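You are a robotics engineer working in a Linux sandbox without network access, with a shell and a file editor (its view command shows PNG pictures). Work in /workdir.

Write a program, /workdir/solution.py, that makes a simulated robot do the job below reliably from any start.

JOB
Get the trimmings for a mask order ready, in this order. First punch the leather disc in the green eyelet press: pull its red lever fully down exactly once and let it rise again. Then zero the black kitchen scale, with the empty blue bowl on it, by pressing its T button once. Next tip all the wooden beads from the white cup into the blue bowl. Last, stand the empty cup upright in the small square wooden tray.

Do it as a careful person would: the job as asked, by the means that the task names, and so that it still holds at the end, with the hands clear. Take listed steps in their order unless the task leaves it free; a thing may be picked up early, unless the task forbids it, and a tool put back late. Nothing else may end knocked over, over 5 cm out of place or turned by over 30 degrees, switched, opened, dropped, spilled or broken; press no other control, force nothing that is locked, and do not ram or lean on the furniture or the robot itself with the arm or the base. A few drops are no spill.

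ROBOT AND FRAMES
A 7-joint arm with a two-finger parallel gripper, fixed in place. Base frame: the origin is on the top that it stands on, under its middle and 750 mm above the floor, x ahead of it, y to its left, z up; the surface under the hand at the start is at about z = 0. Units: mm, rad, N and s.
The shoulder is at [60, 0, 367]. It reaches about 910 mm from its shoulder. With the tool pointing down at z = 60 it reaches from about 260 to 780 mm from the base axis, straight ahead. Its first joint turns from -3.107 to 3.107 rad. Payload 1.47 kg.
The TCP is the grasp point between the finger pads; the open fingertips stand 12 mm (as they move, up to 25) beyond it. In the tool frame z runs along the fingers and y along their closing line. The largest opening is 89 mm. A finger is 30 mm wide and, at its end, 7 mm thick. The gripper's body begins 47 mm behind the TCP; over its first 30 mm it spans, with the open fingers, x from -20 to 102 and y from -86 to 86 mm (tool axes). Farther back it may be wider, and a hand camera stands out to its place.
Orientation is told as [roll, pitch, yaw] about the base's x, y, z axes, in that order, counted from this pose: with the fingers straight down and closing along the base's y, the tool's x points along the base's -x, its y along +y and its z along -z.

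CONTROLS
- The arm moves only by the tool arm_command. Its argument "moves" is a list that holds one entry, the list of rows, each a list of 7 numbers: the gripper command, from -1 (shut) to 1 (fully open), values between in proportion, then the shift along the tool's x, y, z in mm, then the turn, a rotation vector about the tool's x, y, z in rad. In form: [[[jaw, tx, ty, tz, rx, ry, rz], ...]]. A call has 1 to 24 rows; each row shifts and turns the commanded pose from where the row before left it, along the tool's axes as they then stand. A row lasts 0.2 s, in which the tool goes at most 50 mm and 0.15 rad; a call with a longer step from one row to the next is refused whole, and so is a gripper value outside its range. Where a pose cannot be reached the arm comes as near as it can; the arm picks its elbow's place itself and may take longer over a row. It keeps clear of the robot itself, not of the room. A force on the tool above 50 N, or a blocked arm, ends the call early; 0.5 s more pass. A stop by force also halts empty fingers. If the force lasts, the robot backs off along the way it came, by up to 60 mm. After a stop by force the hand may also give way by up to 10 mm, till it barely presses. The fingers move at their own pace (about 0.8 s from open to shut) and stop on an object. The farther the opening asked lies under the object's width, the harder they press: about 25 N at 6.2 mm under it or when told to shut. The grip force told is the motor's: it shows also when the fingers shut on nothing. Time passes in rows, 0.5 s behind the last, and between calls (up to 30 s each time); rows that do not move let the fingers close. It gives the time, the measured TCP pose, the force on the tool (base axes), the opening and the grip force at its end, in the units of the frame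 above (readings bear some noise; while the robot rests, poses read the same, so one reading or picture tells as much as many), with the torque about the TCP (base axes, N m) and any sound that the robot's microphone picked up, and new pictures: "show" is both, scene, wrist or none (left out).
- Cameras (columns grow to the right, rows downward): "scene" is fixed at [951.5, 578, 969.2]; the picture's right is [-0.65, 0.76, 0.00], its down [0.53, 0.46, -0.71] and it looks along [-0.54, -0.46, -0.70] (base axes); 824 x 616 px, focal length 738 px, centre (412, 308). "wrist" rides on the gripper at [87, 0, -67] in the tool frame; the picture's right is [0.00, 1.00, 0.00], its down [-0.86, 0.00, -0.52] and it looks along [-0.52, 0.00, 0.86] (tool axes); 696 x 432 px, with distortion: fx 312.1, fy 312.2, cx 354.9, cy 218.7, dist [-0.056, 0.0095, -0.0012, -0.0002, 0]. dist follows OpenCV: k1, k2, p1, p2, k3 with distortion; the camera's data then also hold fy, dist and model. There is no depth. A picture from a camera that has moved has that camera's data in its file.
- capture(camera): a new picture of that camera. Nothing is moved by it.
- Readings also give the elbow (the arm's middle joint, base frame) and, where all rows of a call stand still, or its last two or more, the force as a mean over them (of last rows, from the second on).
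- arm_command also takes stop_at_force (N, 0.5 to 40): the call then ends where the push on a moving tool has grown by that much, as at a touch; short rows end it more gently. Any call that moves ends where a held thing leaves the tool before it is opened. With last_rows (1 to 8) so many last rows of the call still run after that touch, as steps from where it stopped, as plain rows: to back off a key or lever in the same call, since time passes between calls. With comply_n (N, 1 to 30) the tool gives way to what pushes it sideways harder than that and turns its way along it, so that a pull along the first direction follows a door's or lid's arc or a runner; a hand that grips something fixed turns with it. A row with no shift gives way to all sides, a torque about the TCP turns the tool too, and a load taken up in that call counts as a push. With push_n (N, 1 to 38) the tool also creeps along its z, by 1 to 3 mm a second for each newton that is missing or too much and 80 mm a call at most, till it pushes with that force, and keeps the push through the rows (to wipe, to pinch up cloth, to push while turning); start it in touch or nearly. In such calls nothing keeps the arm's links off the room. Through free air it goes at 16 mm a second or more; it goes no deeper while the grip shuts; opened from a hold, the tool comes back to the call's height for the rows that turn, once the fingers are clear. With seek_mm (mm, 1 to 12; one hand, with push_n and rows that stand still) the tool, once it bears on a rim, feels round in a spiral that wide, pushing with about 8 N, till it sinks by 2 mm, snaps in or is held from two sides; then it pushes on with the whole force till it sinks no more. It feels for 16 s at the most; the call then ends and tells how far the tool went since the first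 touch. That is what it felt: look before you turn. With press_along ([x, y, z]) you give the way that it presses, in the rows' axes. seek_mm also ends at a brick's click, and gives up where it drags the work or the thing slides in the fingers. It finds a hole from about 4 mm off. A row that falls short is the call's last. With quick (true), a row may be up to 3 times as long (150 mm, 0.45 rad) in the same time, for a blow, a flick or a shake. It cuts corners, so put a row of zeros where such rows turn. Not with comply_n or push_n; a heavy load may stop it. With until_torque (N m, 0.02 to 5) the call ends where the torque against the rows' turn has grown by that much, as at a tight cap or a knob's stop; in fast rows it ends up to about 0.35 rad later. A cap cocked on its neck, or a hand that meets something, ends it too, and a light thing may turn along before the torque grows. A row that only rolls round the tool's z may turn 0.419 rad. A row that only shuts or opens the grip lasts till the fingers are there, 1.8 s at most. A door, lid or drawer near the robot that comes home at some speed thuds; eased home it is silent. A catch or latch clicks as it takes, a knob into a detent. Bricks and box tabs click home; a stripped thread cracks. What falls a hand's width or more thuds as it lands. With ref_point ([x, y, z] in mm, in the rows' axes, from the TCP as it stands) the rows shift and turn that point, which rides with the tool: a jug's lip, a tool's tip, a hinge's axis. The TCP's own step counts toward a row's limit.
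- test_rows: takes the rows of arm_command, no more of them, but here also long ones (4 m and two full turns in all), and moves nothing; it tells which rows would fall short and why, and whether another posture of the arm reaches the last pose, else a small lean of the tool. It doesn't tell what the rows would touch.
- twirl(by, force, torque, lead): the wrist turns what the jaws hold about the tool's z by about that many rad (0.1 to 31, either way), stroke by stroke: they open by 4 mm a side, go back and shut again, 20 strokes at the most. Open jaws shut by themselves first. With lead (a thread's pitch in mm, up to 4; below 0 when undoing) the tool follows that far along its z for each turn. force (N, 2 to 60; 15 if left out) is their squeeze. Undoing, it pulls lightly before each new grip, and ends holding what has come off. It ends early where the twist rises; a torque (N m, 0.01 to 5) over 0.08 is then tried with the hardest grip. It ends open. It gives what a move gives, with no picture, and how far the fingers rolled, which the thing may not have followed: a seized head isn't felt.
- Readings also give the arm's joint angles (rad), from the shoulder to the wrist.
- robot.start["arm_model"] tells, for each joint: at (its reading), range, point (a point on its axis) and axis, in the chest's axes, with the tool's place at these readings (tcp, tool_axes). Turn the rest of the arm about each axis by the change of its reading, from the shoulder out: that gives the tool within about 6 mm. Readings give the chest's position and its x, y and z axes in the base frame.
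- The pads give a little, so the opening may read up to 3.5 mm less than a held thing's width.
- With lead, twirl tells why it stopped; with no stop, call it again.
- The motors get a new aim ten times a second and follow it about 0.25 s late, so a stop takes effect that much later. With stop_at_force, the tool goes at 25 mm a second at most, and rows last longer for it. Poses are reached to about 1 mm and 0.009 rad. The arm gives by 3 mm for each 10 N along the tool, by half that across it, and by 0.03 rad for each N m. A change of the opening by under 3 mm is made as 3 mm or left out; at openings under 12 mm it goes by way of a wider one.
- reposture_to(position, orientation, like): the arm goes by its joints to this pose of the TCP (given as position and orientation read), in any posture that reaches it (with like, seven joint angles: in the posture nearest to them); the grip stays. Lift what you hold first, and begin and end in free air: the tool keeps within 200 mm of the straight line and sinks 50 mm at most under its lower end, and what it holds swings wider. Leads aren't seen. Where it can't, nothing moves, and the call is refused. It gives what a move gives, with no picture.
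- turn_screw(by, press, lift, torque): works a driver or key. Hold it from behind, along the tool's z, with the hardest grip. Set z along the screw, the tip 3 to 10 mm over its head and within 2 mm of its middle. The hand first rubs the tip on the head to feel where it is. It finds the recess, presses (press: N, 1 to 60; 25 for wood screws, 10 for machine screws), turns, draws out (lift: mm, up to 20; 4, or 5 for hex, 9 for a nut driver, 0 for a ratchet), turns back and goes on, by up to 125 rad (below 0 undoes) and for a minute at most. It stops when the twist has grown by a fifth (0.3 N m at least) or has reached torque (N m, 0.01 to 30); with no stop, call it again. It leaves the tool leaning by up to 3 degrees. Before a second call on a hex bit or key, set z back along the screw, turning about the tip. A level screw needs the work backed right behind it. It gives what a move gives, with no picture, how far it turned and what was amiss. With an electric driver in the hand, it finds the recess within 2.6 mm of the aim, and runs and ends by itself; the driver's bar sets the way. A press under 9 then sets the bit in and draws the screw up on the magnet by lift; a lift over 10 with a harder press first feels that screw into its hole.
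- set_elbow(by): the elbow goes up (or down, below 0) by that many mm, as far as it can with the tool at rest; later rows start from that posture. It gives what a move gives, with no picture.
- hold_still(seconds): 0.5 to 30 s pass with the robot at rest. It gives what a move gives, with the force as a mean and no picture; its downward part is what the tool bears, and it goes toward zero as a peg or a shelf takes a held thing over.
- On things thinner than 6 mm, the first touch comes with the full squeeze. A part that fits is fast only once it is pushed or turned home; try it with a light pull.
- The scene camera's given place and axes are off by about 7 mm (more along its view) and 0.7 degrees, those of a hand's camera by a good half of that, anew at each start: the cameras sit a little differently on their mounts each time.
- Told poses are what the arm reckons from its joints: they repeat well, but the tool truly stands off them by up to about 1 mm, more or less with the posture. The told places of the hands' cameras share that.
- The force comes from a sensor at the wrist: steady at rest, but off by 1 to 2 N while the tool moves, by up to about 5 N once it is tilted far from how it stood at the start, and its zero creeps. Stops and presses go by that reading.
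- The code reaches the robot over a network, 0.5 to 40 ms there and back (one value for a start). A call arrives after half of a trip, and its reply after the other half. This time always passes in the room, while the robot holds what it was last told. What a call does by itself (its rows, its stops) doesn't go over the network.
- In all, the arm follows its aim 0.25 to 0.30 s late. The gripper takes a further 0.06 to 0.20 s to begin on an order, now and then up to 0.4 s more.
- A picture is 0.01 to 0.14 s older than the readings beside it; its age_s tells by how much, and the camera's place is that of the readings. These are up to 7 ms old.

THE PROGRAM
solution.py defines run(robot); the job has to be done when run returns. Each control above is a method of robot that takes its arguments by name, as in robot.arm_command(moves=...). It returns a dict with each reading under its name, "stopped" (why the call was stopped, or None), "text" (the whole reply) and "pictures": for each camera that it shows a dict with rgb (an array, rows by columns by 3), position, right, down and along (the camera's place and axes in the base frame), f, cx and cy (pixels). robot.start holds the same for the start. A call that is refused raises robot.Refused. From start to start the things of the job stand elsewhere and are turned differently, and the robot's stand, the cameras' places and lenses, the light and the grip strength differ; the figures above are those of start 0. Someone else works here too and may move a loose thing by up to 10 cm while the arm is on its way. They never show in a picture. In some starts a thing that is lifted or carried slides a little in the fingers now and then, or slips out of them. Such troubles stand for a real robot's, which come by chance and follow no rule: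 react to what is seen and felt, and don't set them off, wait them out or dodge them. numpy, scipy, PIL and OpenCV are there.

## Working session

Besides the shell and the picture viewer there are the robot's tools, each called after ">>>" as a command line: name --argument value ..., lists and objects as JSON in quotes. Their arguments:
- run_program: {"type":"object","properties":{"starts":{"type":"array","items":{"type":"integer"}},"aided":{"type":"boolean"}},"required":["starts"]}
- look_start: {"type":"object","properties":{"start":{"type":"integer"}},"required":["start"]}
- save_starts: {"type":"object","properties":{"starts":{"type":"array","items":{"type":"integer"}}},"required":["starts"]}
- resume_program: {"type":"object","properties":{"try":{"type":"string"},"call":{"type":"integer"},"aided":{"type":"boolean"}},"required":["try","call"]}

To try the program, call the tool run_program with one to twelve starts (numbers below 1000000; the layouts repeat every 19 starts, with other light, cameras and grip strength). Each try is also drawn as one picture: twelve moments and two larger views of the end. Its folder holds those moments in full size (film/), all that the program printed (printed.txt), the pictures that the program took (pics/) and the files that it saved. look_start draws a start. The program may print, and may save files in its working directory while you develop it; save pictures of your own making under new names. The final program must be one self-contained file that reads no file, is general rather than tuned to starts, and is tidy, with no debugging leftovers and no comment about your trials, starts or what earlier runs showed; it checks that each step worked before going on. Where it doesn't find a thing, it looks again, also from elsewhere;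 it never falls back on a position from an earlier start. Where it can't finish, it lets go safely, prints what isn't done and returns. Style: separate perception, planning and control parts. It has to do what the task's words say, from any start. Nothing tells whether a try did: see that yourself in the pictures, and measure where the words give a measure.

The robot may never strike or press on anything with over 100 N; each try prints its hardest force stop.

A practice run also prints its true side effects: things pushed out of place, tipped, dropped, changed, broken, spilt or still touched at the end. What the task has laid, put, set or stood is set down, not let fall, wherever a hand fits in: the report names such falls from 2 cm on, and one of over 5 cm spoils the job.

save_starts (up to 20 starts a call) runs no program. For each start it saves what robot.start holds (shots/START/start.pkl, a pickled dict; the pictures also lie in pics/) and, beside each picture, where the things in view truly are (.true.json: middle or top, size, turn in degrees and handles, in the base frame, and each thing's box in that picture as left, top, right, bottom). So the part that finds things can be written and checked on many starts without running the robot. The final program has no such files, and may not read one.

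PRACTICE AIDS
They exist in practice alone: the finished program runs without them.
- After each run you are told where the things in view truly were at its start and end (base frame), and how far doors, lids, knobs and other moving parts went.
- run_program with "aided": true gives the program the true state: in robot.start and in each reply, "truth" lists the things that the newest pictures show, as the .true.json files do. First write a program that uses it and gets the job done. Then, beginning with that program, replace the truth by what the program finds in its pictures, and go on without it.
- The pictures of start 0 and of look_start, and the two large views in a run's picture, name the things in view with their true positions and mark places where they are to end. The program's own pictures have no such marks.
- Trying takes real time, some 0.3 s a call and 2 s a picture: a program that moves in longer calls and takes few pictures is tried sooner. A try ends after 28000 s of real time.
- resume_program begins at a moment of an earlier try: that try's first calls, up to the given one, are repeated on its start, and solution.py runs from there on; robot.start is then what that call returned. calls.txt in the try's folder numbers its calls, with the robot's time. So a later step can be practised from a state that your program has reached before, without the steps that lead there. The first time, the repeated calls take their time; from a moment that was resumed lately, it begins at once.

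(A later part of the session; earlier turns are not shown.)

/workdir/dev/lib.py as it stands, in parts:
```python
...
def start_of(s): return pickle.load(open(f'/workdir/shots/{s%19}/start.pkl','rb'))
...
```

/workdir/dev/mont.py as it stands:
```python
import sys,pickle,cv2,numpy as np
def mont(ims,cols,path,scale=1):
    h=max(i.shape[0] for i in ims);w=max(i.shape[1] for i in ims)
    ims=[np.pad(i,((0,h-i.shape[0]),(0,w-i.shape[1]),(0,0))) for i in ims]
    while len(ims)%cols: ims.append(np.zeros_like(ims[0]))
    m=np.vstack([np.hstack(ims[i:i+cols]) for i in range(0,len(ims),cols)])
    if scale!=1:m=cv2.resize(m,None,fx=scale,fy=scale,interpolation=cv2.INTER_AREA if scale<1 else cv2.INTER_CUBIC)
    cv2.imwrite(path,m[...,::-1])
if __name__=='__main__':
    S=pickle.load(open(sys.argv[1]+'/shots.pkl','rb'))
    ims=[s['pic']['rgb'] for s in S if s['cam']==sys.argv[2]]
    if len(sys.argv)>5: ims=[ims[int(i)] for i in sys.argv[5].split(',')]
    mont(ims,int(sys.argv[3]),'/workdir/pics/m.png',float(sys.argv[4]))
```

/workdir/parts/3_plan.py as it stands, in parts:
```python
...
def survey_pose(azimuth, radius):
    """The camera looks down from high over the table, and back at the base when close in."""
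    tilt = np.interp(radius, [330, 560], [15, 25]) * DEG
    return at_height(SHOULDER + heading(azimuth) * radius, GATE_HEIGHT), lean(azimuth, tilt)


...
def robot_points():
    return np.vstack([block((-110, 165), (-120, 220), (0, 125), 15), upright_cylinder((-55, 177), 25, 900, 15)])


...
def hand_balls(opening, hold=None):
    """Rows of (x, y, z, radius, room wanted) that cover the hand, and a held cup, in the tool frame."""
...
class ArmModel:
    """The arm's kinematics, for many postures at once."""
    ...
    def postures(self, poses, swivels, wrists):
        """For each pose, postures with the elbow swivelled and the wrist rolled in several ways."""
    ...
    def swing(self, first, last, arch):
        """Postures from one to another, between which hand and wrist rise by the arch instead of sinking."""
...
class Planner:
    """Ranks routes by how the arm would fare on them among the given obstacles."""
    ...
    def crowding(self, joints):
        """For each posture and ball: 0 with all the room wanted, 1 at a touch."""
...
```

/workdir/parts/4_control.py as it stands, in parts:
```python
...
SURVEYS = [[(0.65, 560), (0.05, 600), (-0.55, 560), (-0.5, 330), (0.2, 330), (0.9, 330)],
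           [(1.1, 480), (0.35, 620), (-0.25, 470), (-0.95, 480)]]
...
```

```bash
cd /workdir && cat parts/3_plan.py
```

```text
# ======================================================================================
# Planning
# ======================================================================================

GATE_HEIGHT, GATE_RADIUS = 500.0, 580.0     # where the arm may change its posture freely
UNSEEN_HEIGHT = 340.0                       # what stands behind the surveyed area is taken to be this tall
GRIP_HEIGHT, GRIP_SHORT, GRIP_TILTS = 40.0, 3.0, (56 * DEG, 48 * DEG)
HOVER, CARRY_HEIGHT = 70.0, 165.0           # of the TCP over a grip; of the rim over the table
FORK_RADIUS, FORK_SLANT = 187.0, 20 * DEG
FULL_TIP = 124 * DEG
GOOD, UNFIT = 1.0, 100.0                    # costs: not worth bettering; not to be taken

# A way of doing a step: what was chosen, and the poses that the tool goes through.
Route = namedtuple("Route", "choice poses")
# A route with its cost, and the postures in which it begins (None: as the arm stands) and ends.
Plan = namedtuple("Plan", "cost choice poses posture end")


# ---- Poses for the steps ----

def survey_pose(azimuth, radius):
    """The camera looks down from high over the table, and back at the base when close in."""
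    tilt = np.interp(radius, [330, 560], [15, 25]) * DEG
    return at_height(SHOULDER + heading(azimuth) * radius, GATE_HEIGHT), lean(azimuth, tilt)


def gate_over(pose):
    """A pose high over the given one, drawn in to where the arm is at ease."""
    out = np.clip(apart(pose[0], SHOULDER), 380, GATE_RADIUS)
    return at_height(SHOULDER + heading(bearing(pose[0])) * out, GATE_HEIGHT), pose[1]


def rise_routes(pose):
    """Ways from a pose up to its gate: straight, up first, or back along the fingers first."""
    firsts = [UP * 100, UP * 40, UP * 60 - pose[1][:, 2] * 80]
    return [Route(None, [shifted(pose, by), gate_over(shifted(pose, by))]) for by in firsts]


def fork_pose(press, angle, back=0.0):
    """The fingers astride the lever's handle, coming from its end."""
    axis, along = heading(press[2] + math.pi / 2), placed(on_lever(UP, angle), press) - placed(on_lever(0 * UP), press)
    z = axis * math.sin(FORK_SLANT) - along * math.cos(FORK_SLANT)
    x = axis * math.cos(FORK_SLANT) + along * math.sin(FORK_SLANT)
    return placed(on_lever(UP * FORK_RADIUS, angle), press) - z * back, np.column_stack([x, np.cross(z, x), z])


def fork_arc(press, first, last, step=5 * DEG):
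    count = math.ceil(abs(last - first) / step)
    return [fork_pose(press, angle) for angle in np.linspace(first, last, count + 1)[1:]]


def fork_angle(press, position):
    """The lever's angle at which the fork has this position."""
    offset = position - at_height(press, PIVOT_HEIGHT)
    return math.atan2(offset @ heading(press[2]), offset[2])


def lever_routes(press):
    poses = [fork_pose(press, LEVER_UP, 100), fork_pose(press, LEVER_UP)]
    return [Route(None, poses + fork_arc(press, LEVER_UP, LEVER_DOWN + 3 * DEG))]


def fingertip_pose(point, azimuth):
    axes = lean(azimuth, 28 * DEG)
    return point - axes @ SHUT_FINGERTIP, axes


def display_look(display, azimuth, height):
    """A pose from which the display and the button are seen past the shut fingers."""
    return fingertip_pose(placed(BUTTON * [1, 0.3, 1], display) - heading(azimuth) * 105 + UP * height, azimuth)


def button_routes(display):
    button = placed(BUTTON, display)
    return [Route(azimuth, [display_look(display, azimuth, 190), display_look(display, azimuth, 90),
                            fingertip_pose(button + UP * 60, azimuth), fingertip_pose(button + UP * 12, azimuth)])
            for azimuth in bearing(button) + np.array([0, -25, 25, -50, 50]) * DEG]


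def fresh_hold(tilt):
    return Hold(lean(0, tilt).T @ [GRIP_SHORT, 0, CUP_HEIGHT - GRIP_HEIGHT], tilt)


def cup_place(hold, pose):
    """Where the held cup's rim is, and the azimuth of the hand."""
    return pose[0] + pose[1] @ hold.rim, math.atan2(pose[1][0, 1], -pose[1][1, 1])


def cup_pose(hold, rim, azimuth, tip=0.0):
    """The tool pose that puts the rim's middle there, with the cup tipped toward the azimuth."""
    axes = lean(azimuth, hold.tilt - tip)
    return rim - axes @ hold.rim, axes


def pour_pose(hold, bowl, azimuths, tip):
    """The lip over the bowl and as low as the cup's wall and the hand's camera allow.

    The hand swings from the first azimuth to the second before any bead can leave.
    """
    degrees = tip / DEG
    azimuth = np.interp(degrees, [0, 45], azimuths)
    height = np.interp(degrees, [0, 30, 45, 60, 75, 90, 105, 120, 140], [74, 58, 45, 31, 17, 11, 11, 13, 25])
    short = np.interp(degrees, [0, 60, 90, 120, 140], [10, 14, 18, 14, 8])
    lip = at_height(bowl, BOWL_RIM + height) - heading(azimuth) * short
    rim = lip - CUP_RADIUS * (heading(azimuth) * math.cos(tip) - UP * math.sin(tip))
    return cup_pose(hold, rim, azimuth, tip)


def pour_arc(hold, bowl, azimuths, first, last, step=6 * DEG):
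    count = max(1, math.ceil(abs(last - first) / step))
    return [pour_pose(hold, bowl, azimuths, tip) for tip in np.linspace(first, last, count + 1)[1:]]


def grip_routes(cup):
    return [Route((azimuth, tilt), [shifted(pose, UP * HOVER), pose])
            for tilt, azimuth in product(GRIP_TILTS, np.arange(-180, 180, 15) * DEG)
            for pose in [cup_pose(fresh_hold(tilt), at_height(cup, CUP_HEIGHT), azimuth)]]


def carry_ways(hold, pose, goal_pose):
    """Ways for the upright cup from one pose to over another: straight, or by a side."""
    (start, azimuth), (goal, goal_azimuth) = cup_place(hold, pose), cup_place(hold, goal_pose)
    height = max(CARRY_HEIGHT, start[2])
    side = np.cross(UP, goal - start) / max(apart(goal, start), 1)
    swing = wrapped(goal_azimuth - azimuth)
    return [[cup_pose(hold, at_height(start, height), azimuth),
             cup_pose(hold, at_height((start + goal) / 2 + side * detour, height), azimuth + swing * share),
             cup_pose(hold, at_height(goal, CARRY_HEIGHT), goal_azimuth)]
            for detour, share in ((0, 0.5), (110, 0.25), (-110, 0.25))]


def pour_routes(hold, pose, bowl):
    """The choice is the pour's two azimuths; the first three poses carry the cup to the bowl."""
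    routes = []
    for side, first, second in product((-1, 1), (25, 55, 85), (90, 120, 150)):
        azimuths = bearing(bowl) + side * np.array([first, second]) * DEG
        upright = pour_pose(hold, bowl, azimuths, 0)
        pour = [upright] + pour_arc(hold, bowl, azimuths, 0, FULL_TIP + 8 * DEG, 12 * DEG)
        routes += [Route(azimuths, way + pour) for way in carry_ways(hold, pose, upright)]
    return routes


def stand_spot(tray):
    """Where the cup goes: the tray's middle, or a little nearer if that is far out."""
    nearer = np.interp(apart(tray, SHOULDER), [780, 840], [0, 9])
    return at_height(tray, TRAY_FLOOR + CUP_HEIGHT) - heading(bearing(tray)) * nearer


def tray_look(hold, tray, azimuth):
    """A pose from which the tray is seen beyond the held cup."""
    return cup_pose(hold, at_height(tray - heading(azimuth) * 170, CARRY_HEIGHT), azimuth)


def stand_poses(hold, tray, azimuth):
    spot = stand_spot(tray)
    return [tray_look(hold, tray, azimuth), cup_pose(hold, spot + UP * 75, azimuth), cup_pose(hold, spot, azimuth)]


def stand_routes(hold, tray, pose=None):
    """The choice is the hand's azimuth at the tray; all but the last three poses carry the cup there."""
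    routes = []
    for goal_azimuth in bearing(tray) + np.arange(-120, 121, 15) * DEG:
        poses = stand_poses(hold, tray, goal_azimuth)
        ways = [[]] if pose is None else carry_ways(hold, pose, poses[0])
        routes += [Route(goal_azimuth, way + poses) for way in ways]
    return routes


# ---- What is in the way, and what must keep clear of it ----

def upright_cylinder(place, radius, top, step=6.0):
    points = block((-radius, radius), (-radius, radius), (0, top), step)
    rim = [ring(radius, z, math.ceil(2 * math.pi * radius / step)) for z in np.arange(top, 0, -step)]
    return np.vstack(rim + [points[np.hypot(points[:, 0], points[:, 1]) < radius]]) + at_height(place, 0)


def robot_points():
    return np.vstack([block((-110, 165), (-120, 220), (0, 125), 15), upright_cylinder((-55, 177), 25, 900, 15)])


def press_points(press, with_lever=True):
    solids = [block(*solid, 6) for solid in [PRESS_PLATE] + PRESS_FRAME]
    if with_lever:
        solids.append(on_lever(block(*LEVER_BAR, 6)))
    return placed(np.vstack(solids), press)


def thing_points(kind, place):
    if kind is PRESS:
        return press_points(place)
    if kind is DISPLAY:
        return placed(block(*SCALE_BODY, 8), place)
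    if kind is TRAY:
        return placed(block((-52, 52), (-52, 52), (0, TRAY_RIM), 8), place)
    return upright_cylinder(place, kind.top[0, 0], kind.top[0, 2])


def hand_balls(opening, hold=None):
    """Rows of (x, y, z, radius, room wanted) that cover the hand, and a held cup, in the tool frame."""
    half = opening / 2
    tip = 25 - 13 * (opening / FULL_OPENING) ** 2
    sided = [(x, half + 3, tip - 7, 8) for x in (-8, 8)]
    sided += [(0, half + 4, tip - 24, 15), (0, half + 10, tip - 44, 18), (0, 0.6 * half + 43, -62, 20),
              (0, 27, -72, 32), (0, 22, -120, 38)]
    balls = [(x, y * side, z, radius, 14) for x, y, z, radius in sided for side in (1, -1)]
    balls += [(-44, 0, -97, 20, 16), (-44, 0, -115, 20, 16), (90, 0, -84, 24, 14), (58, 0, -110, 14, 14)]
    balls += [(0, 0, -back, 48, 30) for back in (165, 210, 255)]
    if hold is not None:
        wall = np.vstack([ring(CUP_RADIUS - 3, -3, 10), ring(CUP_FOOT_RADIUS - 3, 14 - CUP_HEIGHT, 6)])
        balls += [(*point, 3, 6) for point in wall @ lean(0, hold.tilt) + hold.rim]
    return np.array(balls, float)


class ArmModel:
    """The arm's kinematics, for many postures at once."""

    def __init__(self, start):
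        model = start["arm_model"]
        chest, origin = np.array(start["chest axes"]).T, np.array(start["chest position"])
        self.at, self.limits = np.array(model["at"]), np.array(model["range"]).T
        self.points, self.axes = np.array(model["point"]) @ chest.T + origin, np.array(model["axis"]) @ chest.T
        self.tool = chest @ model["tcp"] + origin, chest @ np.array(model["tool_axes"]).T

    def chain(self, joints):
        """The tool's position and axes, and each joint's point and axis."""
        turn, shift, points, axes = np.tile(np.eye(3), (len(joints), 1, 1)), 0.0, [], []
        for point, axis, angle in zip(self.points, self.axes, (joints - self.at).T):
            points.append(turn @ point + shift)
            axes.append(turn @ axis)
            turn = turn @ turned(angle[:, None] * axis)
            shift = points[-1] - turn @ point
        return turn @ self.tool[0] + shift, turn @ self.tool[1], np.stack(points, 1), np.stack(axes, 1)

    def toward(self, joints, positions, tools, liked=None):
        """One least-motion step toward the poses, and how far off (mm) the tool was before it."""
        tcp, tool, points, axes = self.chain(joints)
        twist = Rotation.from_matrix(tools @ tool.transpose(0, 2, 1)).as_rotvec()
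        error = np.hstack([(positions - tcp) / 300, twist])[..., None]
        columns = np.concatenate([np.cross(axes, tcp[:, None] - points) / 300, axes], 2)
        jacobian = columns.transpose(0, 2, 1)
        inverse = columns @ np.linalg.inv(jacobian @ columns + 1e-4 * np.eye(6))
        drift = np.zeros_like(error[:, :1]) * joints[..., None] if liked is None else 0.1 * (liked - joints)[..., None]
        step = (drift + inverse @ (error - jacobian @ drift))[..., 0]
        step *= np.minimum(1, 0.3 / (np.abs(step).max(1, keepdims=True) + 1e-9))
        return np.clip(joints + step, *self.limits), 300 * np.linalg.norm(error[..., 0], axis=1)

    def postures(self, poses, swivels, wrists):
        """For each pose, postures with the elbow swivelled and the wrist rolled in several ways."""
        seeds, which = [], []
        for (k, (position, tool)), swivel, wrist in product(enumerate(poses), swivels, wrists):
            azimuth = bearing(position - 250 * tool[:, 2])
            roll = wrapped(azimuth - math.atan2(tool[0, 1], -tool[1, 1]) - wrist)
            seeds.append([azimuth + swivel * 0.6, 0.2, -swivel, 1.6, wrist, 1.0, np.clip(roll, -2.8, 2.8)])
            which.append(k)
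        positions, tools = (np.array([poses[k][part] for k in which]) for part in (0, 1))
        joints = seeds = np.array(seeds)
        for count in range(40):
            joints, miss = self.toward(joints, positions, tools, seeds if count < 32 else None)
        return joints[miss < 1], np.array(which)[miss < 1]

    def swing(self, first, last, arch):
        """Postures from one to another, between which hand and wrist rise by the arch instead of sinking."""
        share = np.linspace(0, 1, 2 + int(np.abs(last - first).max() / 0.12))[:, None]
        joints, wanted = first + share * (last - first), None
        for _ in range(12):
            tcp, tool, points, axes = self.chain(joints)
            spots = np.stack([tcp, tcp - 250 * tool[:, :, 2]], 1)
            if wanted is None:
                wanted = spots[0, :, 2] + share * (spots[-1, :, 2] - spots[0, :, 2]) + arch * np.sin(math.pi * share)
            lifts = np.cross(axes[:, None], spots[:, :, None] - points[:, None])[..., 2]
            lack = np.maximum(wanted - spots[..., 2], 0)[..., None]
            step = lifts.transpose(0, 2, 1) @ np.linalg.solve(lifts @ lifts.transpose(0, 2, 1) + 900 * np.eye(2), lack)
            joints = np.clip(joints + 0.6 * step[..., 0], *self.limits)
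        return joints

    def balls(self, joints, hand):
        """Middles, radii and room wanted of the balls that cover the hand and the arm."""
        tcp, tool, points, axes = self.chain(joints)
        elbow, wrist, forearm = points[:, 3], points[:, 5], axes[:, 4]
        arm = [(wrist - back * forearm, 52) for back in range(0, 281, 56)]
        arm += [(wrist - 65 * axes[:, 5] - back * forearm, 45) for back in (0, 50, 100)]
        arm += [(elbow, 65), (elbow + 60 * axes[:, 3], 55)]
        middles = np.concatenate([tcp[:, None] + hand[:, :3] @ tool.transpose(0, 2, 1),
                                  np.stack([middle for middle, _ in arm], 1)], 1)
        return middles, np.r_[hand[:, 3], [radius for _, radius in arm]], np.r_[hand[:, 4], [55] * len(arm)]


class Planner:
    """Ranks routes by how the arm would fare on them among the given obstacles."""

    def __init__(self, model, obstacles, hand):
        self.model, self.tree, self.hand = model, cKDTree(obstacles), hand

    def crowding(self, joints):
        """For each posture and ball: 0 with all the room wanted, 1 at a touch."""
        middles, radii, wanted = self.model.balls(joints, self.hand)
        room = np.minimum(self.tree.query(middles, distance_upper_bound=120)[0], middles[..., 2])
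        unseen = np.hypot(np.maximum(middles[..., 0] - WORK_AREA[0][0], 0), np.maximum(middles[..., 2] - UNSEEN_HEIGHT, 0))
        room = np.minimum(room, unseen)
        column = np.linalg.norm(middles - np.minimum(middles[..., 2:], SHOULDER[2]) * UP - SHOULDER * [1, 1, 0], axis=-1)
        room[:, :len(self.hand)] = np.minimum(room, column - 75)[:, :len(self.hand)]
        return np.maximum(0, 1 - (room - radii) / wanted)

    def follow(self, joints, ways):
        """The cost of each way from the posture beside it."""
        paths = [subdivide(way, 30, 0.12) for way in ways]
        cost, crowding, strain, haste = np.zeros(len(ways)), None, np.zeros(len(ways)), np.zeros(len(ways))
        joints, lengths = joints.copy(), np.array([len(path[0]) for path in paths])
        for k in range(lengths.max()):
            live = np.flatnonzero((k < lengths) & (cost < UNFIT))
            if not len(live):
                break
            positions, tools = (np.array([paths[i][part][k] for i in live]) for part in (0, 1))
            after = joints[live]
            for _ in range(3):
                after, miss = self.model.toward(after, positions, tools)
            near = self.crowding(after)
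            crowding = np.zeros((len(ways), near.shape[1])) if crowding is None else crowding
            crowding[live] = np.maximum(crowding[live], near)
            spare = np.minimum(after - self.model.limits[0], self.model.limits[1] - after).min(1)
            strain[live] = np.maximum(strain[live], 1 - spare / 0.35)
            haste[live] = np.maximum(haste[live], np.abs(after - joints[live]).max(1) / 0.2 - 1)
            cost[live] += 0.1 * np.linalg.norm(after - joints[live], axis=1) + UNFIT * ((miss > 2) | (near.max(1) > 1))
            joints[live] = after
        return cost + 4 * np.sum(crowding ** 2, 1) + 6 * strain ** 2 + 3 * haste, joints

    def from_here(self, joints, pose, routes):
        """Plans that go on from where the arm stands, best first."""
        costs, ends = self.follow(np.tile(joints, (len(routes), 1)), [[pose] + route.poses for route in routes])
        return self.ranked([Plan(cost, *route, None, end) for cost, route, end in zip(costs, routes, ends)])

    def from_gate(self, routes, swivels=(0, -0.6, 0.6), wrists=(0, -1.6, 1.6)):
        """Plans that begin with a new posture high over the route, best first.

        The postures are chosen at the routes' ends and followed backward.
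        """
        ways = [route.poses[::-1] + [gate_over(route.poses[0])] for route in routes]
        ends, which = self.model.postures([way[0] for way in ways], swivels, wrists)
        if not len(which):
            return []
        costs, postures = self.follow(ends, [ways[k] for k in which])
        costs += 0.3 * np.abs(ends[:, 2]) + 0.1 * np.abs(ends[:, 4])
        return self.ranked([Plan(cost, *routes[k], first, last)
                            for cost, k, first, last in zip(costs, which, postures, ends)])

    def stations(self, first, last):
        """Postures, each a short way from the one before, by which the arm gets clear from first to last."""
        swings = [self.model.swing(first, last, arch) for arch in (0, 60, 140)]
        crowding = [self.crowding(swing).max() for swing in swings]
        if min(crowding) > 0.8:
            raise Setback("no clear way to another posture")
        swing = swings[int(np.argmin(crowding))]
        way = np.r_[0, np.cumsum(np.abs(np.diff(swing, axis=0)).max(1))]
        marks = np.linspace(0, way[-1], 2 + int(way[-1] / 0.75))[1:]
        return [swing[np.abs(way - mark).argmin()] for mark in marks[:-1]] + [last]

    @staticmethod
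    def ranked(plans):
        return sorted((plan for plan in plans if plan.cost < UNFIT), key=lambda plan: plan.cost)


def plan_grip(model, obstacles, cup, onward):
    """The best grip of the cup from which onward(hold, pose) has a route that fits too."""
    grips = Planner(model, obstacles, hand_balls(FULL_OPENING)).from_gate(grip_routes(cup))
    best, least, tried = None, UNFIT, []
    for grip in grips:
        if grip.cost + GOOD > least or len(tried) == 40:
            break
        if any(grip.choice == other.choice and np.abs(grip.end - other.end).max() < 0.4 for other in tried):
            continue
        tried.append(grip)
        hold = fresh_hold(grip.choice[1])
        planner = Planner(model, obstacles, hand_balls(2 * CUP_RADIUS, hold))
        plans = planner.from_here(grip.end, grip.poses[-1], onward(hold, grip.poses[-1]))
        if plans and grip.cost + plans[0].cost < least:
            best, least = grip, grip.cost + plans[0].cost
    return best
```

```bash
cd /workdir && cat parts/4_control.py; cat dev/wrap.py dev/build.sh dev/lib.py dev/t4.py
```

```text
# ======================================================================================
# Control
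# ======================================================================================

MOST_ROWS = 24
BRISK, GENTLE, SLOW = (40, 0.12), (20, 0.08), (4, 1.5 * DEG)    # the longest shift and turn of a row


class Arm:
    """Moves the tool through poses, works the fingers and takes pictures."""

    def __init__(self, robot):
        self.robot, self.reading = robot, robot.start
        self.aim, self.opening = self.pose, FULL_OPENING
        self.mount = np.zeros(6)

    @property
    def pose(self):
        axes = Rotation.from_euler("xyz", self.reading["orientation"]).as_matrix() @ TOOL_AT_ZERO
        return np.array(self.reading["position"], float), axes

    @property
    def joints(self):
        return np.array(self.reading["joint angles"], float)

    @property
    def width(self):
        return self.reading["width"]

    def row(self, shift=(0, 0, 0), turn=(0, 0, 0)):
        return [float(value) for value in (2 * self.opening / FULL_OPENING - 1, *shift, *turn)]

    def move(self, poses, pace, **options):
        """Go straight from pose to pose; gives why that ended early, or None."""
        positions, axes = subdivide([self.aim] + poses, *pace)
        rows = [self.row(axes[k].T @ (positions[k + 1] - positions[k]), turn_between(axes[k], axes[k + 1]))
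                for k in range(len(axes) - 1)]
        for first in range(0, len(rows), MOST_ROWS):
            last = min(first + MOST_ROWS, len(rows))
            self.reading = self.robot.arm_command(moves=[rows[first:last]], **options)
            self.aim = positions[last], axes[last]
            position, tool = self.pose
            short = np.linalg.norm(position - self.aim[0]) > 10 or np.linalg.norm(turn_between(tool, self.aim[1])) > 0.07
            if self.reading["stopped"] or short:
                self.aim = self.pose
                return self.reading["stopped"] or "the arm fell short"
        return None

    def go(self, poses, pace=BRISK):
        stopped = self.move(poses, pace)
        if stopped:
            raise Setback(stopped)

    def touch(self, poses, step, force):
        """Creep through the poses till the tool bears on something; tells whether it did."""
        return self.move(poses, (step, 0.02), stop_at_force=force) is not None

    def grip(self, opening):
        self.opening = opening
        self.reading = self.robot.arm_command(moves=[[self.row()]])

    def wait(self, seconds):
        self.reading = self.robot.hold_still(seconds=seconds)

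    def raise_elbow(self):
        self.reading = self.robot.set_elbow(by=200)
        self.aim = self.pose

    def reposture(self, pose, posture):
        orientation = Rotation.from_matrix(pose[1] @ TOOL_AT_ZERO).as_euler("xyz")
        try:
            self.reading = self.robot.reposture_to(position=pose[0].tolist(), orientation=orientation.tolist(),
                                                   like=posture.tolist())
        except self.robot.Refused as refusal:
            raise Setback(str(refusal)) from refusal
        self.aim = self.pose
        if self.reading["stopped"]:
            raise Setback(self.reading["stopped"])

    def view(self, reply):
        view = View(reply["pictures"]["wrist"], self.pose, self.width)
        view.correct(self.mount)
        return view

    def look(self):
        return self.view(self.robot.capture(camera="wrist"))


# ======================================================================================
# The job
# ======================================================================================

# The azimuth and radius of each look: the first round, and another from elsewhere.
SURVEYS = [[(0.65, 560), (0.05, 600), (-0.55, 560), (-0.5, 330), (0.2, 330), (0.9, 330)],
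           [(1.1, 480), (0.35, 620), (-0.25, 470), (-0.95, 480)]]
THINGS = PRESS, BOWL, DISPLAY, CUP, TRAY
TRIES = 5


def first(plans, what):
    if not plans:
        raise Setback(f"no clear way {what}")
    return plans[0]


class Job:
    """The steps of the job, and what is known about the table and the cup."""

    def __init__(self, robot):
        self.arm, self.model = Arm(robot), ArmModel(robot.start)
        self.places, self.clutter = {}, np.zeros((0, 3))
        self.hold = None

    # ---- Getting about ----

    def obstacles(self, *but):
        things = [thing_points(kind, self.places[kind.name]) for kind in THINGS
                  if kind.name in self.places and not any(kind is other for other in but)]
        return np.vstack([robot_points(), self.clutter] + things)

    def planner(self, opening, *but):
        return Planner(self.model, self.obstacles(*but), hand_balls(opening, self.hold))

    def from_here(self, routes, *but):
        return self.planner(self.arm.width, *but).from_here(self.arm.joints, self.arm.pose, routes)

    def rise(self):
        if self.arm.pose[0][2] < GATE_HEIGHT - 20:
            routes = rise_routes(self.arm.pose)
            self.arm.go((self.from_here(routes) or routes)[0].poses)

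    def take_posture(self, posture):
        self.rise()
        for station in self.planner(self.arm.width, CUP).stations(self.arm.joints, posture):
            position, axes, _, _ = self.model.chain(station[None])
            self.arm.reposture((position[0], axes[0]), station)

    def enter(self, plan, opening=None):
        """Take the plan's posture high up, and come down to its first pose."""
        self.take_posture(plan.posture)
        if opening is not None:
            self.arm.opening = opening
        self.arm.go(plan.poses[:1])

    # ---- Looking ----

    def look(self):
        view = self.arm.look()
        if self.hold is not None:
            view.hide(held_points(CUP_BODY, self.hold, view.tool), 10)
        return view

    def look_around(self, looks):
        views = []
        for posture in self.model.postures([survey_pose(*look) for look in looks], [0], [0])[0]:
            self.take_posture(posture)
            views.append(self.look())
        return views

    def find(self, views, kinds):
        """Search the views for things; gives those that they don't show."""
        for kind in kinds:
            self.places.pop(kind.name, None)
            if kind is not DISPLAY:
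                place = search(views, kind)
            elif BOWL.name in self.places:
                place = search(views, kind, around(self.places[BOWL.name], 170), 1.5)
            else:
                place = None
            if place is not None:
                self.note(kind, place)
        return [kind for kind in kinds if kind.name not in self.places]

    def note(self, kind, place):
        self.places[kind.name] = facing_away(place, self.places[BOWL.name]) if kind is DISPLAY else place

    def seek(self, *kinds):
        """Look for things from high up, and from elsewhere if need be."""
        for looks in SURVEYS:
            kinds = self.find(self.look_around(looks), kinds)
            if not kinds:
                return
        raise Setback("found no " + " and no ".join(kind.name for kind in kinds))

    def recheck(self, views, kind):
        """Bring a thing's place up to date; gives how far that changed, or infinity if it isn't seen."""
        before = self.places[kind.name]
        place = relocate(views, kind, before)
        if place is None:
            return math.inf
        self.note(kind, place)
        return apart(place, before)

    def survey(self):
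        views = [self.arm.view(self.arm.robot.start)] + self.look_around(SURVEYS[0])
        self.arm.mount = fit_mount(views, self.arm.mount, (16, 5))
        missing = self.find(views, THINGS)
        if missing:
            self.seek(*missing)
        self.clutter = clutter_points(views, [body for kind in THINGS for body in thing_bodies(kind, self.places[kind.name])])
        self.overview = views

    # ---- The press ----

    def pull_lever(self):
        arm, press = self.arm, self.places[PRESS.name]
        planner = Planner(self.model, np.vstack([self.obstacles(PRESS), press_points(press, with_lever=False)]),
                          hand_balls(58))
        self.enter(first(planner.from_gate(lever_routes(press)), "to the lever"), FULL_OPENING)
        self.recheck(self.overview + [self.look()], PRESS)
        press = self.places[PRESS.name]
        arm.opening = 58
        arm.go([fork_pose(press, LEVER_UP, 60), fork_pose(press, LEVER_UP)], GENTLE)
        arm.grip(34)
        try:
            arm.go(fork_arc(press, LEVER_UP, LEVER_DOWN - 3 * DEG), GENTLE)
            bottomed = False
            for _ in range(3):
                arc = fork_arc(press, fork_angle(press, arm.aim[0]), LEVER_DOWN + 8 * DEG, DEG)
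                bottomed = arm.touch(arc, 1.7, 13) and fork_angle(press, arm.pose[0]) > LEVER_DOWN - 1.5 * DEG
                if bottomed:
                    break
        finally:
            arm.go(fork_arc(press, fork_angle(press, arm.aim[0]), LEVER_UP), GENTLE)
            arm.grip(58)
            arm.go([fork_pose(press, LEVER_UP, 100)], GENTLE)
        if not bottomed:
            raise Setback("the lever's stop was not felt")
        arm.grip(FULL_OPENING)
        if not lever_is_up([self.look()], press) and not lever_is_up(self.look_around(SURVEYS[0][:2]), press):
            raise Setback("the lever is not seen to be up again")

    # ---- The scale ----

    @property
    def button(self):
        return placed(BUTTON, self.places[DISPLAY.name])

    def approach_button(self):
        """Come close to the button, following the scale if it is moved; gives the hand's azimuth."""
        for _ in range(TRIES):
            plan = first(self.planner(0).from_gate(button_routes(self.places[DISPLAY.name])), "to the T button")
            self.enter(plan, 0)
            view = self.look()
            self.recheck([view], BOWL)
            moved = self.recheck([view], DISPLAY)
            if moved < 20:
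                self.arm.go([display_look(self.places[DISPLAY.name], plan.choice, 90)])
                moved = self.recheck([self.look()], DISPLAY)
                if moved < 20:
                    return plan.choice
            if moved == math.inf:
                self.seek(BOWL, DISPLAY)
        raise Setback("the scale's display could not be followed")

    def zero_scale(self):
        arm, azimuth = self.arm, self.approach_button()
        button = self.button
        arm.go([fingertip_pose(button + UP * height, azimuth) for height in (60, 7)], GENTLE)
        for _ in range(3):
            touched = arm.touch([fingertip_pose(button - UP * 12, azimuth)], 0.9, 6)
            if not touched or (arm.pose[0] + arm.pose[1] @ SHUT_FINGERTIP)[2] < button[2] + 2:
                break
        arm.go([fingertip_pose(button + UP * 60, azimuth), display_look(self.places[DISPLAY.name], azimuth, 90)], GENTLE)
        arm.wait(3)
        self.zero = reads_zero(self.look(), self.places[DISPLAY.name])

    # ---- The cup ----

    def has_cup(self):
        if self.hold is not None and self.arm.width < 2 * CUP_FOOT_RADIUS - 6:
            self.hold = None
        return self.hold is not None

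    def check_hold(self):
        """Measure how the cup sits in the hand; gives the view with the cup masked out."""
        view = self.arm.look()
        if not self.has_cup():
            raise Setback("the cup slipped out")
        self.hold = measure_hold(view, self.hold) or self.hold
        self.beads_seen = beads_in_cup(view, self.hold)
        view.hide(held_points(CUP_BODY, self.hold, view.tool), 10)
        return view

    def take_cup(self, onward):
        arm = self.arm
        for _ in range(TRIES):
            plan = plan_grip(self.model, self.obstacles(CUP), self.places[CUP.name], onward)
            if plan is None:
                raise Setback("no clear way to the cup")
            azimuth, hold = plan.choice[0], fresh_hold(plan.choice[1])
            self.enter(plan, FULL_OPENING)
            moved = self.recheck([self.look()], CUP)
            if moved < 8:
                pose = cup_pose(hold, at_height(self.places[CUP.name], CUP_HEIGHT), azimuth)
                arm.go([shifted(pose, UP * HOVER), shifted(pose, UP * 45)], GENTLE)
                if not arm.touch([pose], 5, 8):
                    seen = measure_hold(arm.look(), hold)
                    if seen is not None and np.linalg.norm(seen.rim - hold.rim) < 7:
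                        arm.grip(0)
                        self.hold = hold
                        if self.has_cup():
                            return
                        arm.grip(FULL_OPENING)
                arm.go([shifted(pose, UP * HOVER)], GENTLE)
            if moved == math.inf:
                self.seek(CUP)
        raise Setback("the cup could not be taken")

    def pour(self):
        arm = self.arm
        self.take_cup(lambda hold, pose: pour_routes(hold, pose, self.places[BOWL.name]))
        self.check_hold()
        for _ in range(TRIES):
            bowl = self.places[BOWL.name]
            plan = first(self.from_here(pour_routes(self.hold, arm.pose, bowl), CUP), "to pour")
            arm.go(plan.poses[:1], GENTLE)
            self.check_hold()
            arm.go(plan.poses[1:4], GENTLE)
            arm.go(pour_arc(self.hold, bowl, plan.choice, 0, 45 * DEG), GENTLE)
            moved = self.recheck([self.check_hold()], BOWL)
            if moved < 15:
                break
            arm.go(pour_arc(self.hold, bowl, plan.choice, 45 * DEG, 0), GENTLE)
            if moved == math.inf:
                raise Setback("the bowl is not seen")
        bowl = self.places[BOWL.name]
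        arm.go(pour_arc(self.hold, bowl, plan.choice, 45 * DEG, 66 * DEG), (10, 3 * DEG))
        arm.go(pour_arc(self.hold, bowl, plan.choice, 66 * DEG, 100 * DEG), SLOW)
        self.check_hold()
        arm.go(pour_arc(self.hold, bowl, plan.choice, 100 * DEG, FULL_TIP), SLOW)
        arm.wait(1)
        self.check_hold()
        arm.go(pour_arc(self.hold, bowl, plan.choice, FULL_TIP, 45 * DEG), GENTLE)
        self.check_hold()
        arm.go(pour_arc(self.hold, bowl, plan.choice, 45 * DEG, 0), GENTLE)
        self.check_hold()

    def stand_cup(self):
        arm = self.arm
        for _ in range(TRIES):
            tray = self.places[TRAY.name]
            plans = self.from_here(stand_routes(self.hold, tray, arm.pose), CUP, TRAY)
            if plans:
                plan = plans[0]
                arm.go(plan.poses[:-2], GENTLE)
            else:
                plan = first(self.planner(arm.width, CUP, TRAY).from_gate(stand_routes(self.hold, tray)), "to the tray")
                self.enter(plan)
            moved = self.recheck([self.check_hold()], TRAY)
            if moved < 12:
                break
            if moved == math.inf:
                self.seek(TRAY)
        _, over, down = stand_poses(self.hold, self.places[TRAY.name], plan.choice)
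        arm.go([over], GENTLE)
        self.check_hold()
        arm.go([shifted(down, UP * 16)], GENTLE)
        self.check_hold()
        arm.touch([shifted(down, UP * -8)], 1.2, 3)
        arm.grip(FULL_OPENING)
        self.hold = None
        arm.go([shifted(arm.pose, UP * HOVER)], GENTLE)
        self.places[CUP.name] = self.places[TRAY.name].copy()
        self.recheck([self.look()], CUP)
        self.rise()


def run(robot):
    job = Job(robot)
    steps = [("find the things", job.survey), ("punch the leather disc", job.pull_lever),
             ("zero the scale", job.zero_scale), ("tip the beads into the bowl", job.pour),
             ("stand the cup in the tray", job.stand_cup)]
    for k, (_, step) in enumerate(steps):
        try:
            step()
        except (Setback, robot.Refused) as setback:
            print(f"Stopped: {setback}. Not done: {'; '.join(name for name, _ in steps[k:])}.")
            return


# ---- development wrapper (not part of the final program) ----
import pickle as _pk, sys as _sys, traceback as _tb, time as _tm
_LOG=[];_EV=[];_run=run
np.set_printoptions(precision=2,suppress=True,linewidth=170)
def _say(*a):_EV.append(' '.join(str(x) for x in a))
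def _who():
    f=_sys._getframe(2);n=[]
    while f and f.f_code.co_name not in('run','_run'):
        if f.f_code.co_name[0]!='_':n.append(f.f_code.co_name)
        f=f.f_back
    return '<'.join(n)
_view=Arm.view
def _v(self,reply):
    v=_view(self,reply);_LOG.append(dict(pic=reply['pictures']['wrist'],tool=self.pose,width=self.width,mount=self.mount,truth=reply.get('truth'),who=_who(),t=self.reading['time_s'],hold=tuple(_J[0].hold) if _J[0].hold else None,places=dict(_J[0].places)))
    _say('  view',len(_LOG)-1,_LOG[-1]['who']);return v
Arm.view=_v
_move=Arm.move
def _m(self,poses,pace,**o):
    r=_move(self,poses,pace,**o);_say('  move',_who(),'t',self.reading['time_s'],'p',self.pose[0],'q',self.joints,'F',self.reading['ft_force'],'w',self.width,o or '',('STOP '+r) if r else '',self.reading.get('sound') or '');return r
Arm.move=_m
_rp=Arm.reposture
def _rp2(self,pose,q):
    t=self.reading['time_s']
    try:_rp(self,pose,q)
    finally:_say('  repost','dt',round(self.reading['time_s']-t,1),'p',self.pose[0],'q',self.joints,'dq',round(np.abs(self.joints-q).max(),2))
Arm.reposture=_rp2
_rz=reads_zero
def reads_zero(*a):
    r=_rz(*a);_say('  reads_zero',r);return r
_bc=beads_in_cup
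def beads_in_cup(*a):
    r=_bc(*a);_say('  beads',r);return r
_note=Job.note
def _n(self,kind,place):
    _note(self,kind,place);_say('  note',kind.name,self.places[kind.name])
Job.note=_n
_mh=measure_hold
def measure_hold(view,hold):
    h=_mh(view,hold);_say('  hold',None if h is None else (lean(0,h.tilt)@h.rim,round(h.tilt/DEG,1)));return h
_rk=Planner.ranked
def _r(plans):
    o=_rk(plans)
    if 'plan_grip' not in _who():_say('  plan',_who(),len(o),'of',len(plans),(round(o[0].cost,2),np.array(o[0].choice or 0 if np.ndim(o[0].choice)==0 else o[0].choice)/DEG,o[0].posture,o[0].end) if o else None)
    return o
Planner.ranked=staticmethod(_r)
_pg=plan_grip
def plan_grip(*a):
    t=_tm.process_time();p=_pg(*a);_say('  grip plan',None if p is None else (round(p.cost,2),np.array(p.choice)/DEG,p.posture,p.end),round(_tm.process_time()-t,1));return p
_J=[];_ji=Job.__init__
def _i(self,robot):_ji(self,robot);_J.append(self)
Job.__init__=_i
_si=Setback.__init__
def _s(self,*a):_si(self,*a);_say('SETBACK',*a)
Setback.__init__=_s
def run(robot):
    try:_run(robot)
    except Exception:_say(_tb.format_exc());print(_tb.format_exc()[-600:])
    _pk.dump(dict(views=_LOG,clutter=_J[0].clutter),open('log.pkl','wb'));open('events.txt','w').write('\n'.join(_EV)+'\n')
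#!/bin/bash
cd /workdir; if [ "$1" = final ]; then cat parts/*.py > solution.py; else cat parts/*.py dev/wrap.py > solution.py; fi; python3 -c "import solution" && echo built
import sys,glob,pickle,json,time,os
sys.path.insert(0,'/workdir/dev')
src=''.join(open(f).read() for f in sorted(glob.glob('/workdir/parts/*.py')))
exec(compile(src,'parts','exec'))
from mont import mont
np.set_printoptions(precision=2,suppress=True,linewidth=170)
def rpy2R(o): return Rotation.from_euler('xyz',o).as_matrix()@TOOL_AT_ZERO
def start_of(s): return pickle.load(open(f'/workdir/shots/{s%19}/start.pkl','rb'))
def truth_of(s):
    T={t['name']:t for t in json.load(open(f'/workdir/shots/{s%19}/pics/000_scene.true.json'))['things']}
    l=T['press lever'];yaw=math.atan2(l['axis'][1],l['axis'][0])-math.pi/2
    b=np.array(T['kitchen scale tare button']['centre']);d=b-placed(BUTTON,[0,0,yaw])
    return {'press':np.r_[l['pivot'][:2],yaw],'bowl':np.r_[T['sorting bowl']['centre'][:2],0],'cup':np.r_[T['bead cup']['centre'][:2],0],
      'tray':np.r_[T['wooden tray']['top'][:2],T['wooden tray']['yaw']*DEG],"scale's display":np.r_[d[:2],yaw]}
def err(kind,place,T):
    if place is None:return None
    e=place-T[kind.name];e[2]=((e[2]+kind.period/2)%kind.period-kind.period/2)/DEG if kind.period else 0
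    return np.round(e,1)
def load(run):
    d=f'/workdir/runs/{run}';d=d if os.path.isdir(d) else glob.glob(d+'*')[0]
    L=pickle.load(open(d+'/log.pkl','rb'));V=[];m=L['views'][-1]['mount']
    for e in L['views']:
        v=View(e['pic'],e['tool'],e['width']);v.correct(m);v.e=e;V.append(v)
    return V
def show(V,idx,cols=3,scale=.62):
    ims=[]
    for i in idx:
        im=np.ascontiguousarray(V[i].rgb.astype(np.uint8));cv2.putText(im,str(i),(5,25),0,.9,(0,255,0),2);ims.append(im)
    mont(ims,cols,'/workdir/pics/m.png',scale)
from lib import *
K={k.name:k for k in(PRESS,BOWL,CUP,TRAY,DISPLAY)}
def why(P,q,way):
    ps,Rs=subdivide(way,30,.12);q=q[None].copy();worst=(0,0,0)
    for k,(p,R) in enumerate(zip(ps,Rs)):
        for _ in range(3):q,m=P.model.toward(q,p[None],R[None])
        c=P.crowding(q)[0]
        if c.max()>worst[0]:worst=(round(c.max(),2),int(c.argmax()),k)
        if m[0]>2 or c.max()>1:return f'fail {k}/{len(ps)} miss {m[0]:.1f} worst {worst} q {q[0]}'
    return f'ok worst {worst} q {q[0]}'
if __name__=='__main__':
    s=int(sys.argv[1]);st=start_of(s);M=ArmModel(st);T=truth_of(s)
    def obs(*but): return np.vstack([robot_points()]+[thing_points(K[n],T[n]) for n in T if n not in but])
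    for tilt in (48,56):
      h=fresh_hold(tilt*DEG);P=Planner(M,obs('cup'),hand_balls(64,h));print(len(P.hand));b=T['bowl']
      for side,f,se in product((-1,1),(35,70),(85,110,135,160)):
        az=bearing(b)+side*np.array([f,se])*DEG
        way=[pour_pose(h,b,az,0)]+pour_arc(h,b,az,0,132*DEG,12*DEG)
        q,_=M.postures(way[:1],(0,),(0,))
        print(tilt,side*f,side*se,why(P,q[0],way) if len(q) else 'noik')
```

```bash
cd /workdir && cat > dev/t12.py <<'E'
from t4 import *
for s in range(19):
    st=start_of(s);M=ArmModel(st);P=Planner(M,robot_points(),hand_balls(89))
    q=np.array(st['joint angles']);Q=M.postures([survey_pose(*l) for l in SURVEYS[0]],[0],[0])[0]
    c=P.crowding(q[None])[0]
    print(s,'start',np.array(st['position']),q,round(c.max(),2),c.argmax(),len(Q))
    out=[]
    for p in Q:
        r=[]
        for arch in (0,60,140):
            sw=M.swing(q,p,arch);c=P.crowding(sw);r.append((round(c.max(),2),tuple(int(x) for x in np.unravel_index(c.argmax(),c.shape)),len(sw)))
        out.append(min(r));q=p
    print('   ',out)
    if s==0:print(Q)
E
python3 dev/t12.py 2>&1 | sed 's/np.float64//g'
```

```text
0 start [390.3 260.1 551. ] [ 0.6  -0.11  0.06  1.52  0.01  1.74 -2.48] 0.0 0 6
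    [((0.0), (0, 0), 22), ((0.0), (0, 0), 6), ((0.0), (0, 0), 7), ((1.41), (6, 31), 7), ((1.41), (0, 31), 7), ((0.0), (0, 0), 7)]
[[ 0.65 -0.05  0.    1.76 -0.    1.    0.  ]
 [ 0.05  0.09  0.    1.6  -0.    1.02  0.  ]
 [-0.55 -0.05  0.    1.76 -0.    1.    0.  ]
 [-0.5  -0.69  0.    2.22  0.    1.35  0.  ]
 [ 0.2  -0.69  0.    2.22  0.    1.35  0.  ]
 [ 0.9  -0.69  0.    2.22  0.    1.35  0.  ]]
1 start [ 464.  -177.3  513.8] [-0.53 -0.09  0.11  1.6   0.01  1.63  2.72] 0.0 0 6
    [((0.0), (0, 0), 24), ((0.0), (0, 0), 6), ((0.0), (0, 0), 7), ((1.41), (6, 31), 7), ((1.41), (0, 31), 7), ((0.0), (0, 0), 7)]
2 start [296.1 355.8 566.3] [ 0.88 -0.07  0.1   1.42  0.01  1.79 -2.16] 0.0 0 6
    [((0.0), (0, 0), 20), ((0.0), (0, 0), 7), ((0.0), (0, 0), 7), ((1.42), (6, 31), 7), ((1.42), (0, 31), 7), ((0.0), (0, 0), 7)]
3 start [313.2 -68.4 540.3] [-1.32 -0.83  0.5   1.95  0.39  1.93  2.31] 0.92 30 6
    [((1.49), (3, 30), 21), ((0.0), (0, 0), 7), ((0.0), (0, 0), 6), ((1.41), (6, 31), 7), ((1.41), (0, 31), 7), ((0.0), (0, 0), 7)]
4 start [420.  159.7 581.1] [ 1.49 -0.27 -0.84  1.46 -0.21  1.85 -2.53] 0.0 0 6
    [((0.0), (0, 0), 23), ((0.0), (0, 0), 7), ((0.0), (0, 0), 6), ((1.42), (6, 31), 7), ((1.42), (0, 31), 7), ((0.0), (0, 0), 7)]
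5 start [399.  234.7 512.1] [ 0.73 -0.18 -0.11  1.71 -0.02  1.62 -2.52] 0.0 0 6
    [((0.0), (0, 0), 22), ((0.0), (0, 0), 7), ((0.0), (0, 0), 6), ((1.41), (6, 31), 7), ((1.41), (0, 31), 7), ((0.0), (0, 0), 7)]
6 start [ 462.2 -204.2  546.4] [-0.46 -0.01 -0.01  1.41  0.    1.74  2.67] 0.0 0 6
    [((0.0), (0, 0), 24), ((0.0), (0, 0), 6), ((0.0), (0, 0), 6), ((1.42), (6, 31), 7), ((1.42), (0, 31), 7), ((0.0), (0, 0), 7)]
7 start [379.9 -94.8 538.8] [-1.81 -0.86  0.76  1.77  0.61  1.99  2.16] 0.0 0 6
    [((1.0), (6, 30), 22), ((0.0), (0, 0), 6), ((0.0), (0, 0), 7), ((1.41), (6, 31), 7), ((1.41), (0, 31), 7), ((0.0), (0, 0), 7)]
8 start [390.9  23.3 601.5] [-1.65 -0.81  0.75  1.49  0.65  2.19  2.48] 0.0 0 6
    [((1.0), (5, 30), 22), ((0.0), (0, 0), 6), ((0.0), (0, 0), 6), ((1.41), (6, 31), 7), ((1.41), (0, 31), 7), ((0.0), (0, 0), 7)]
9 start [394.1 242.5 581.3] [ 0.51 -0.09  0.11  1.39  0.01  1.84 -2.52] 0.0 0 6
    [((0.0), (0, 0), 23), ((0.0), (0, 0), 6), ((0.0), (0, 0), 7), ((1.41), (6, 31), 7), ((1.41), (0, 31), 7), ((0.0), (0, 0), 7)]
10 start [372.   -1.8 582.5] [ 1.43 -0.75 -0.69  1.65 -0.52  2.06 -2.52] 0.0 0 6
    [((0.0), (0, 0), 22), ((0.0), (0, 0), 6), ((0.0), (0, 0), 7), ((1.41), (6, 31), 7), ((1.41), (0, 31), 7), ((0.0), (0, 0), 7)]
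11 start [389.2 -38.8 576.8] [-1.75 -0.83  0.75  1.61  0.62  2.11  2.31] 0.0 0 6
    [((0.98), (6, 30), 22), ((0.0), (0, 0), 6), ((0.0), (0, 0), 7), ((1.41), (6, 31), 7), ((1.41), (0, 31), 7), ((0.0), (0, 0), 7)]
12 start [314.1 260.  519.8] [ 0.7  -0.34  0.07  1.82  0.02  1.66 -2.37] 0.0 0 6
    [((0.0), (0, 0), 21), ((0.0), (0, 0), 7), ((0.0), (0, 0), 6), ((1.41), (6, 31), 7), ((1.41), (0, 31), 7), ((0.0), (0, 0), 7)]
13 start [ 320.1 -233.5  561.2] [-0.71 -0.33 -0.02  1.7  -0.01  1.78  2.42] 0.0 0 6
    [((0.0), (0, 0), 22), ((0.0), (0, 0), 6), ((0.0), (0, 0), 6), ((1.41), (6, 31), 7), ((1.41), (0, 31), 7), ((0.0), (0, 0), 7)]
14 start [468.2 257.4 529. ] [ 0.4   0.09  0.17  1.36 -0.02  1.7  -2.57] 0.0 0 6
    [((0.0), (0, 0), 23), ((0.0), (0, 0), 6), ((0.0), (0, 0), 6), ((1.41), (6, 31), 7), ((1.41), (0, 31), 7), ((0.0), (0, 0), 7)]
15 start [254.2 387.  524.9] [ 1.   -0.1   0.1   1.58  0.01  1.66 -2.04] 0.0 0 6
    [((0.0), (0, 0), 19), ((0.0), (0, 0), 7), ((0.0), (0, 0), 7), ((1.42), (6, 31), 7), ((1.42), (0, 31), 7), ((0.0), (0, 0), 7)]
16 start [318.9 269.6 498.4] [ 0.71 -0.33  0.08  1.88  0.03  1.59 -2.36] 0.0 0 6
    [((0.0), (0, 0), 21), ((0.0), (0, 0), 6), ((0.0), (0, 0), 7), ((1.41), (6, 31), 7), ((1.41), (0, 31), 7), ((0.0), (0, 0), 7)]
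17 start [401.4   6.5 538.6] [ 1.5  -0.81 -0.78  1.76 -0.58  1.95 -2.48] 0.0 0 6
    [((0.0), (0, 0), 22), ((0.0), (0, 0), 6), ((0.0), (0, 0), 7), ((1.41), (6, 31), 7), ((1.41), (0, 31), 7), ((0.0), (0, 0), 7)]
18 start [355.1 308.8 514.2] [ 0.68 -0.13  0.12  1.64  0.01  1.63 -2.35] 0.0 0 6
    [((0.0), (0, 0), 21), ((0.0), (0, 0), 7), ((0.0), (0, 0), 7), ((1.42), (6, 31), 7), ((1.42), (0, 31), 7), ((0.0), (0, 0), 7)]
```

```bash
cd /workdir && python3 - <<'E'
import sys;sys.path.insert(0,'dev')
from mont import mont
import cv2,numpy as np
from PIL import Image
ims=[np.array(Image.open(f'shots/{s}/pics/000_scene.png').convert('RGB')) for s in (0,3,7,10)]
mont(ims,2,'pics/m.png',0.9)
E
```

```text
(no output)
```

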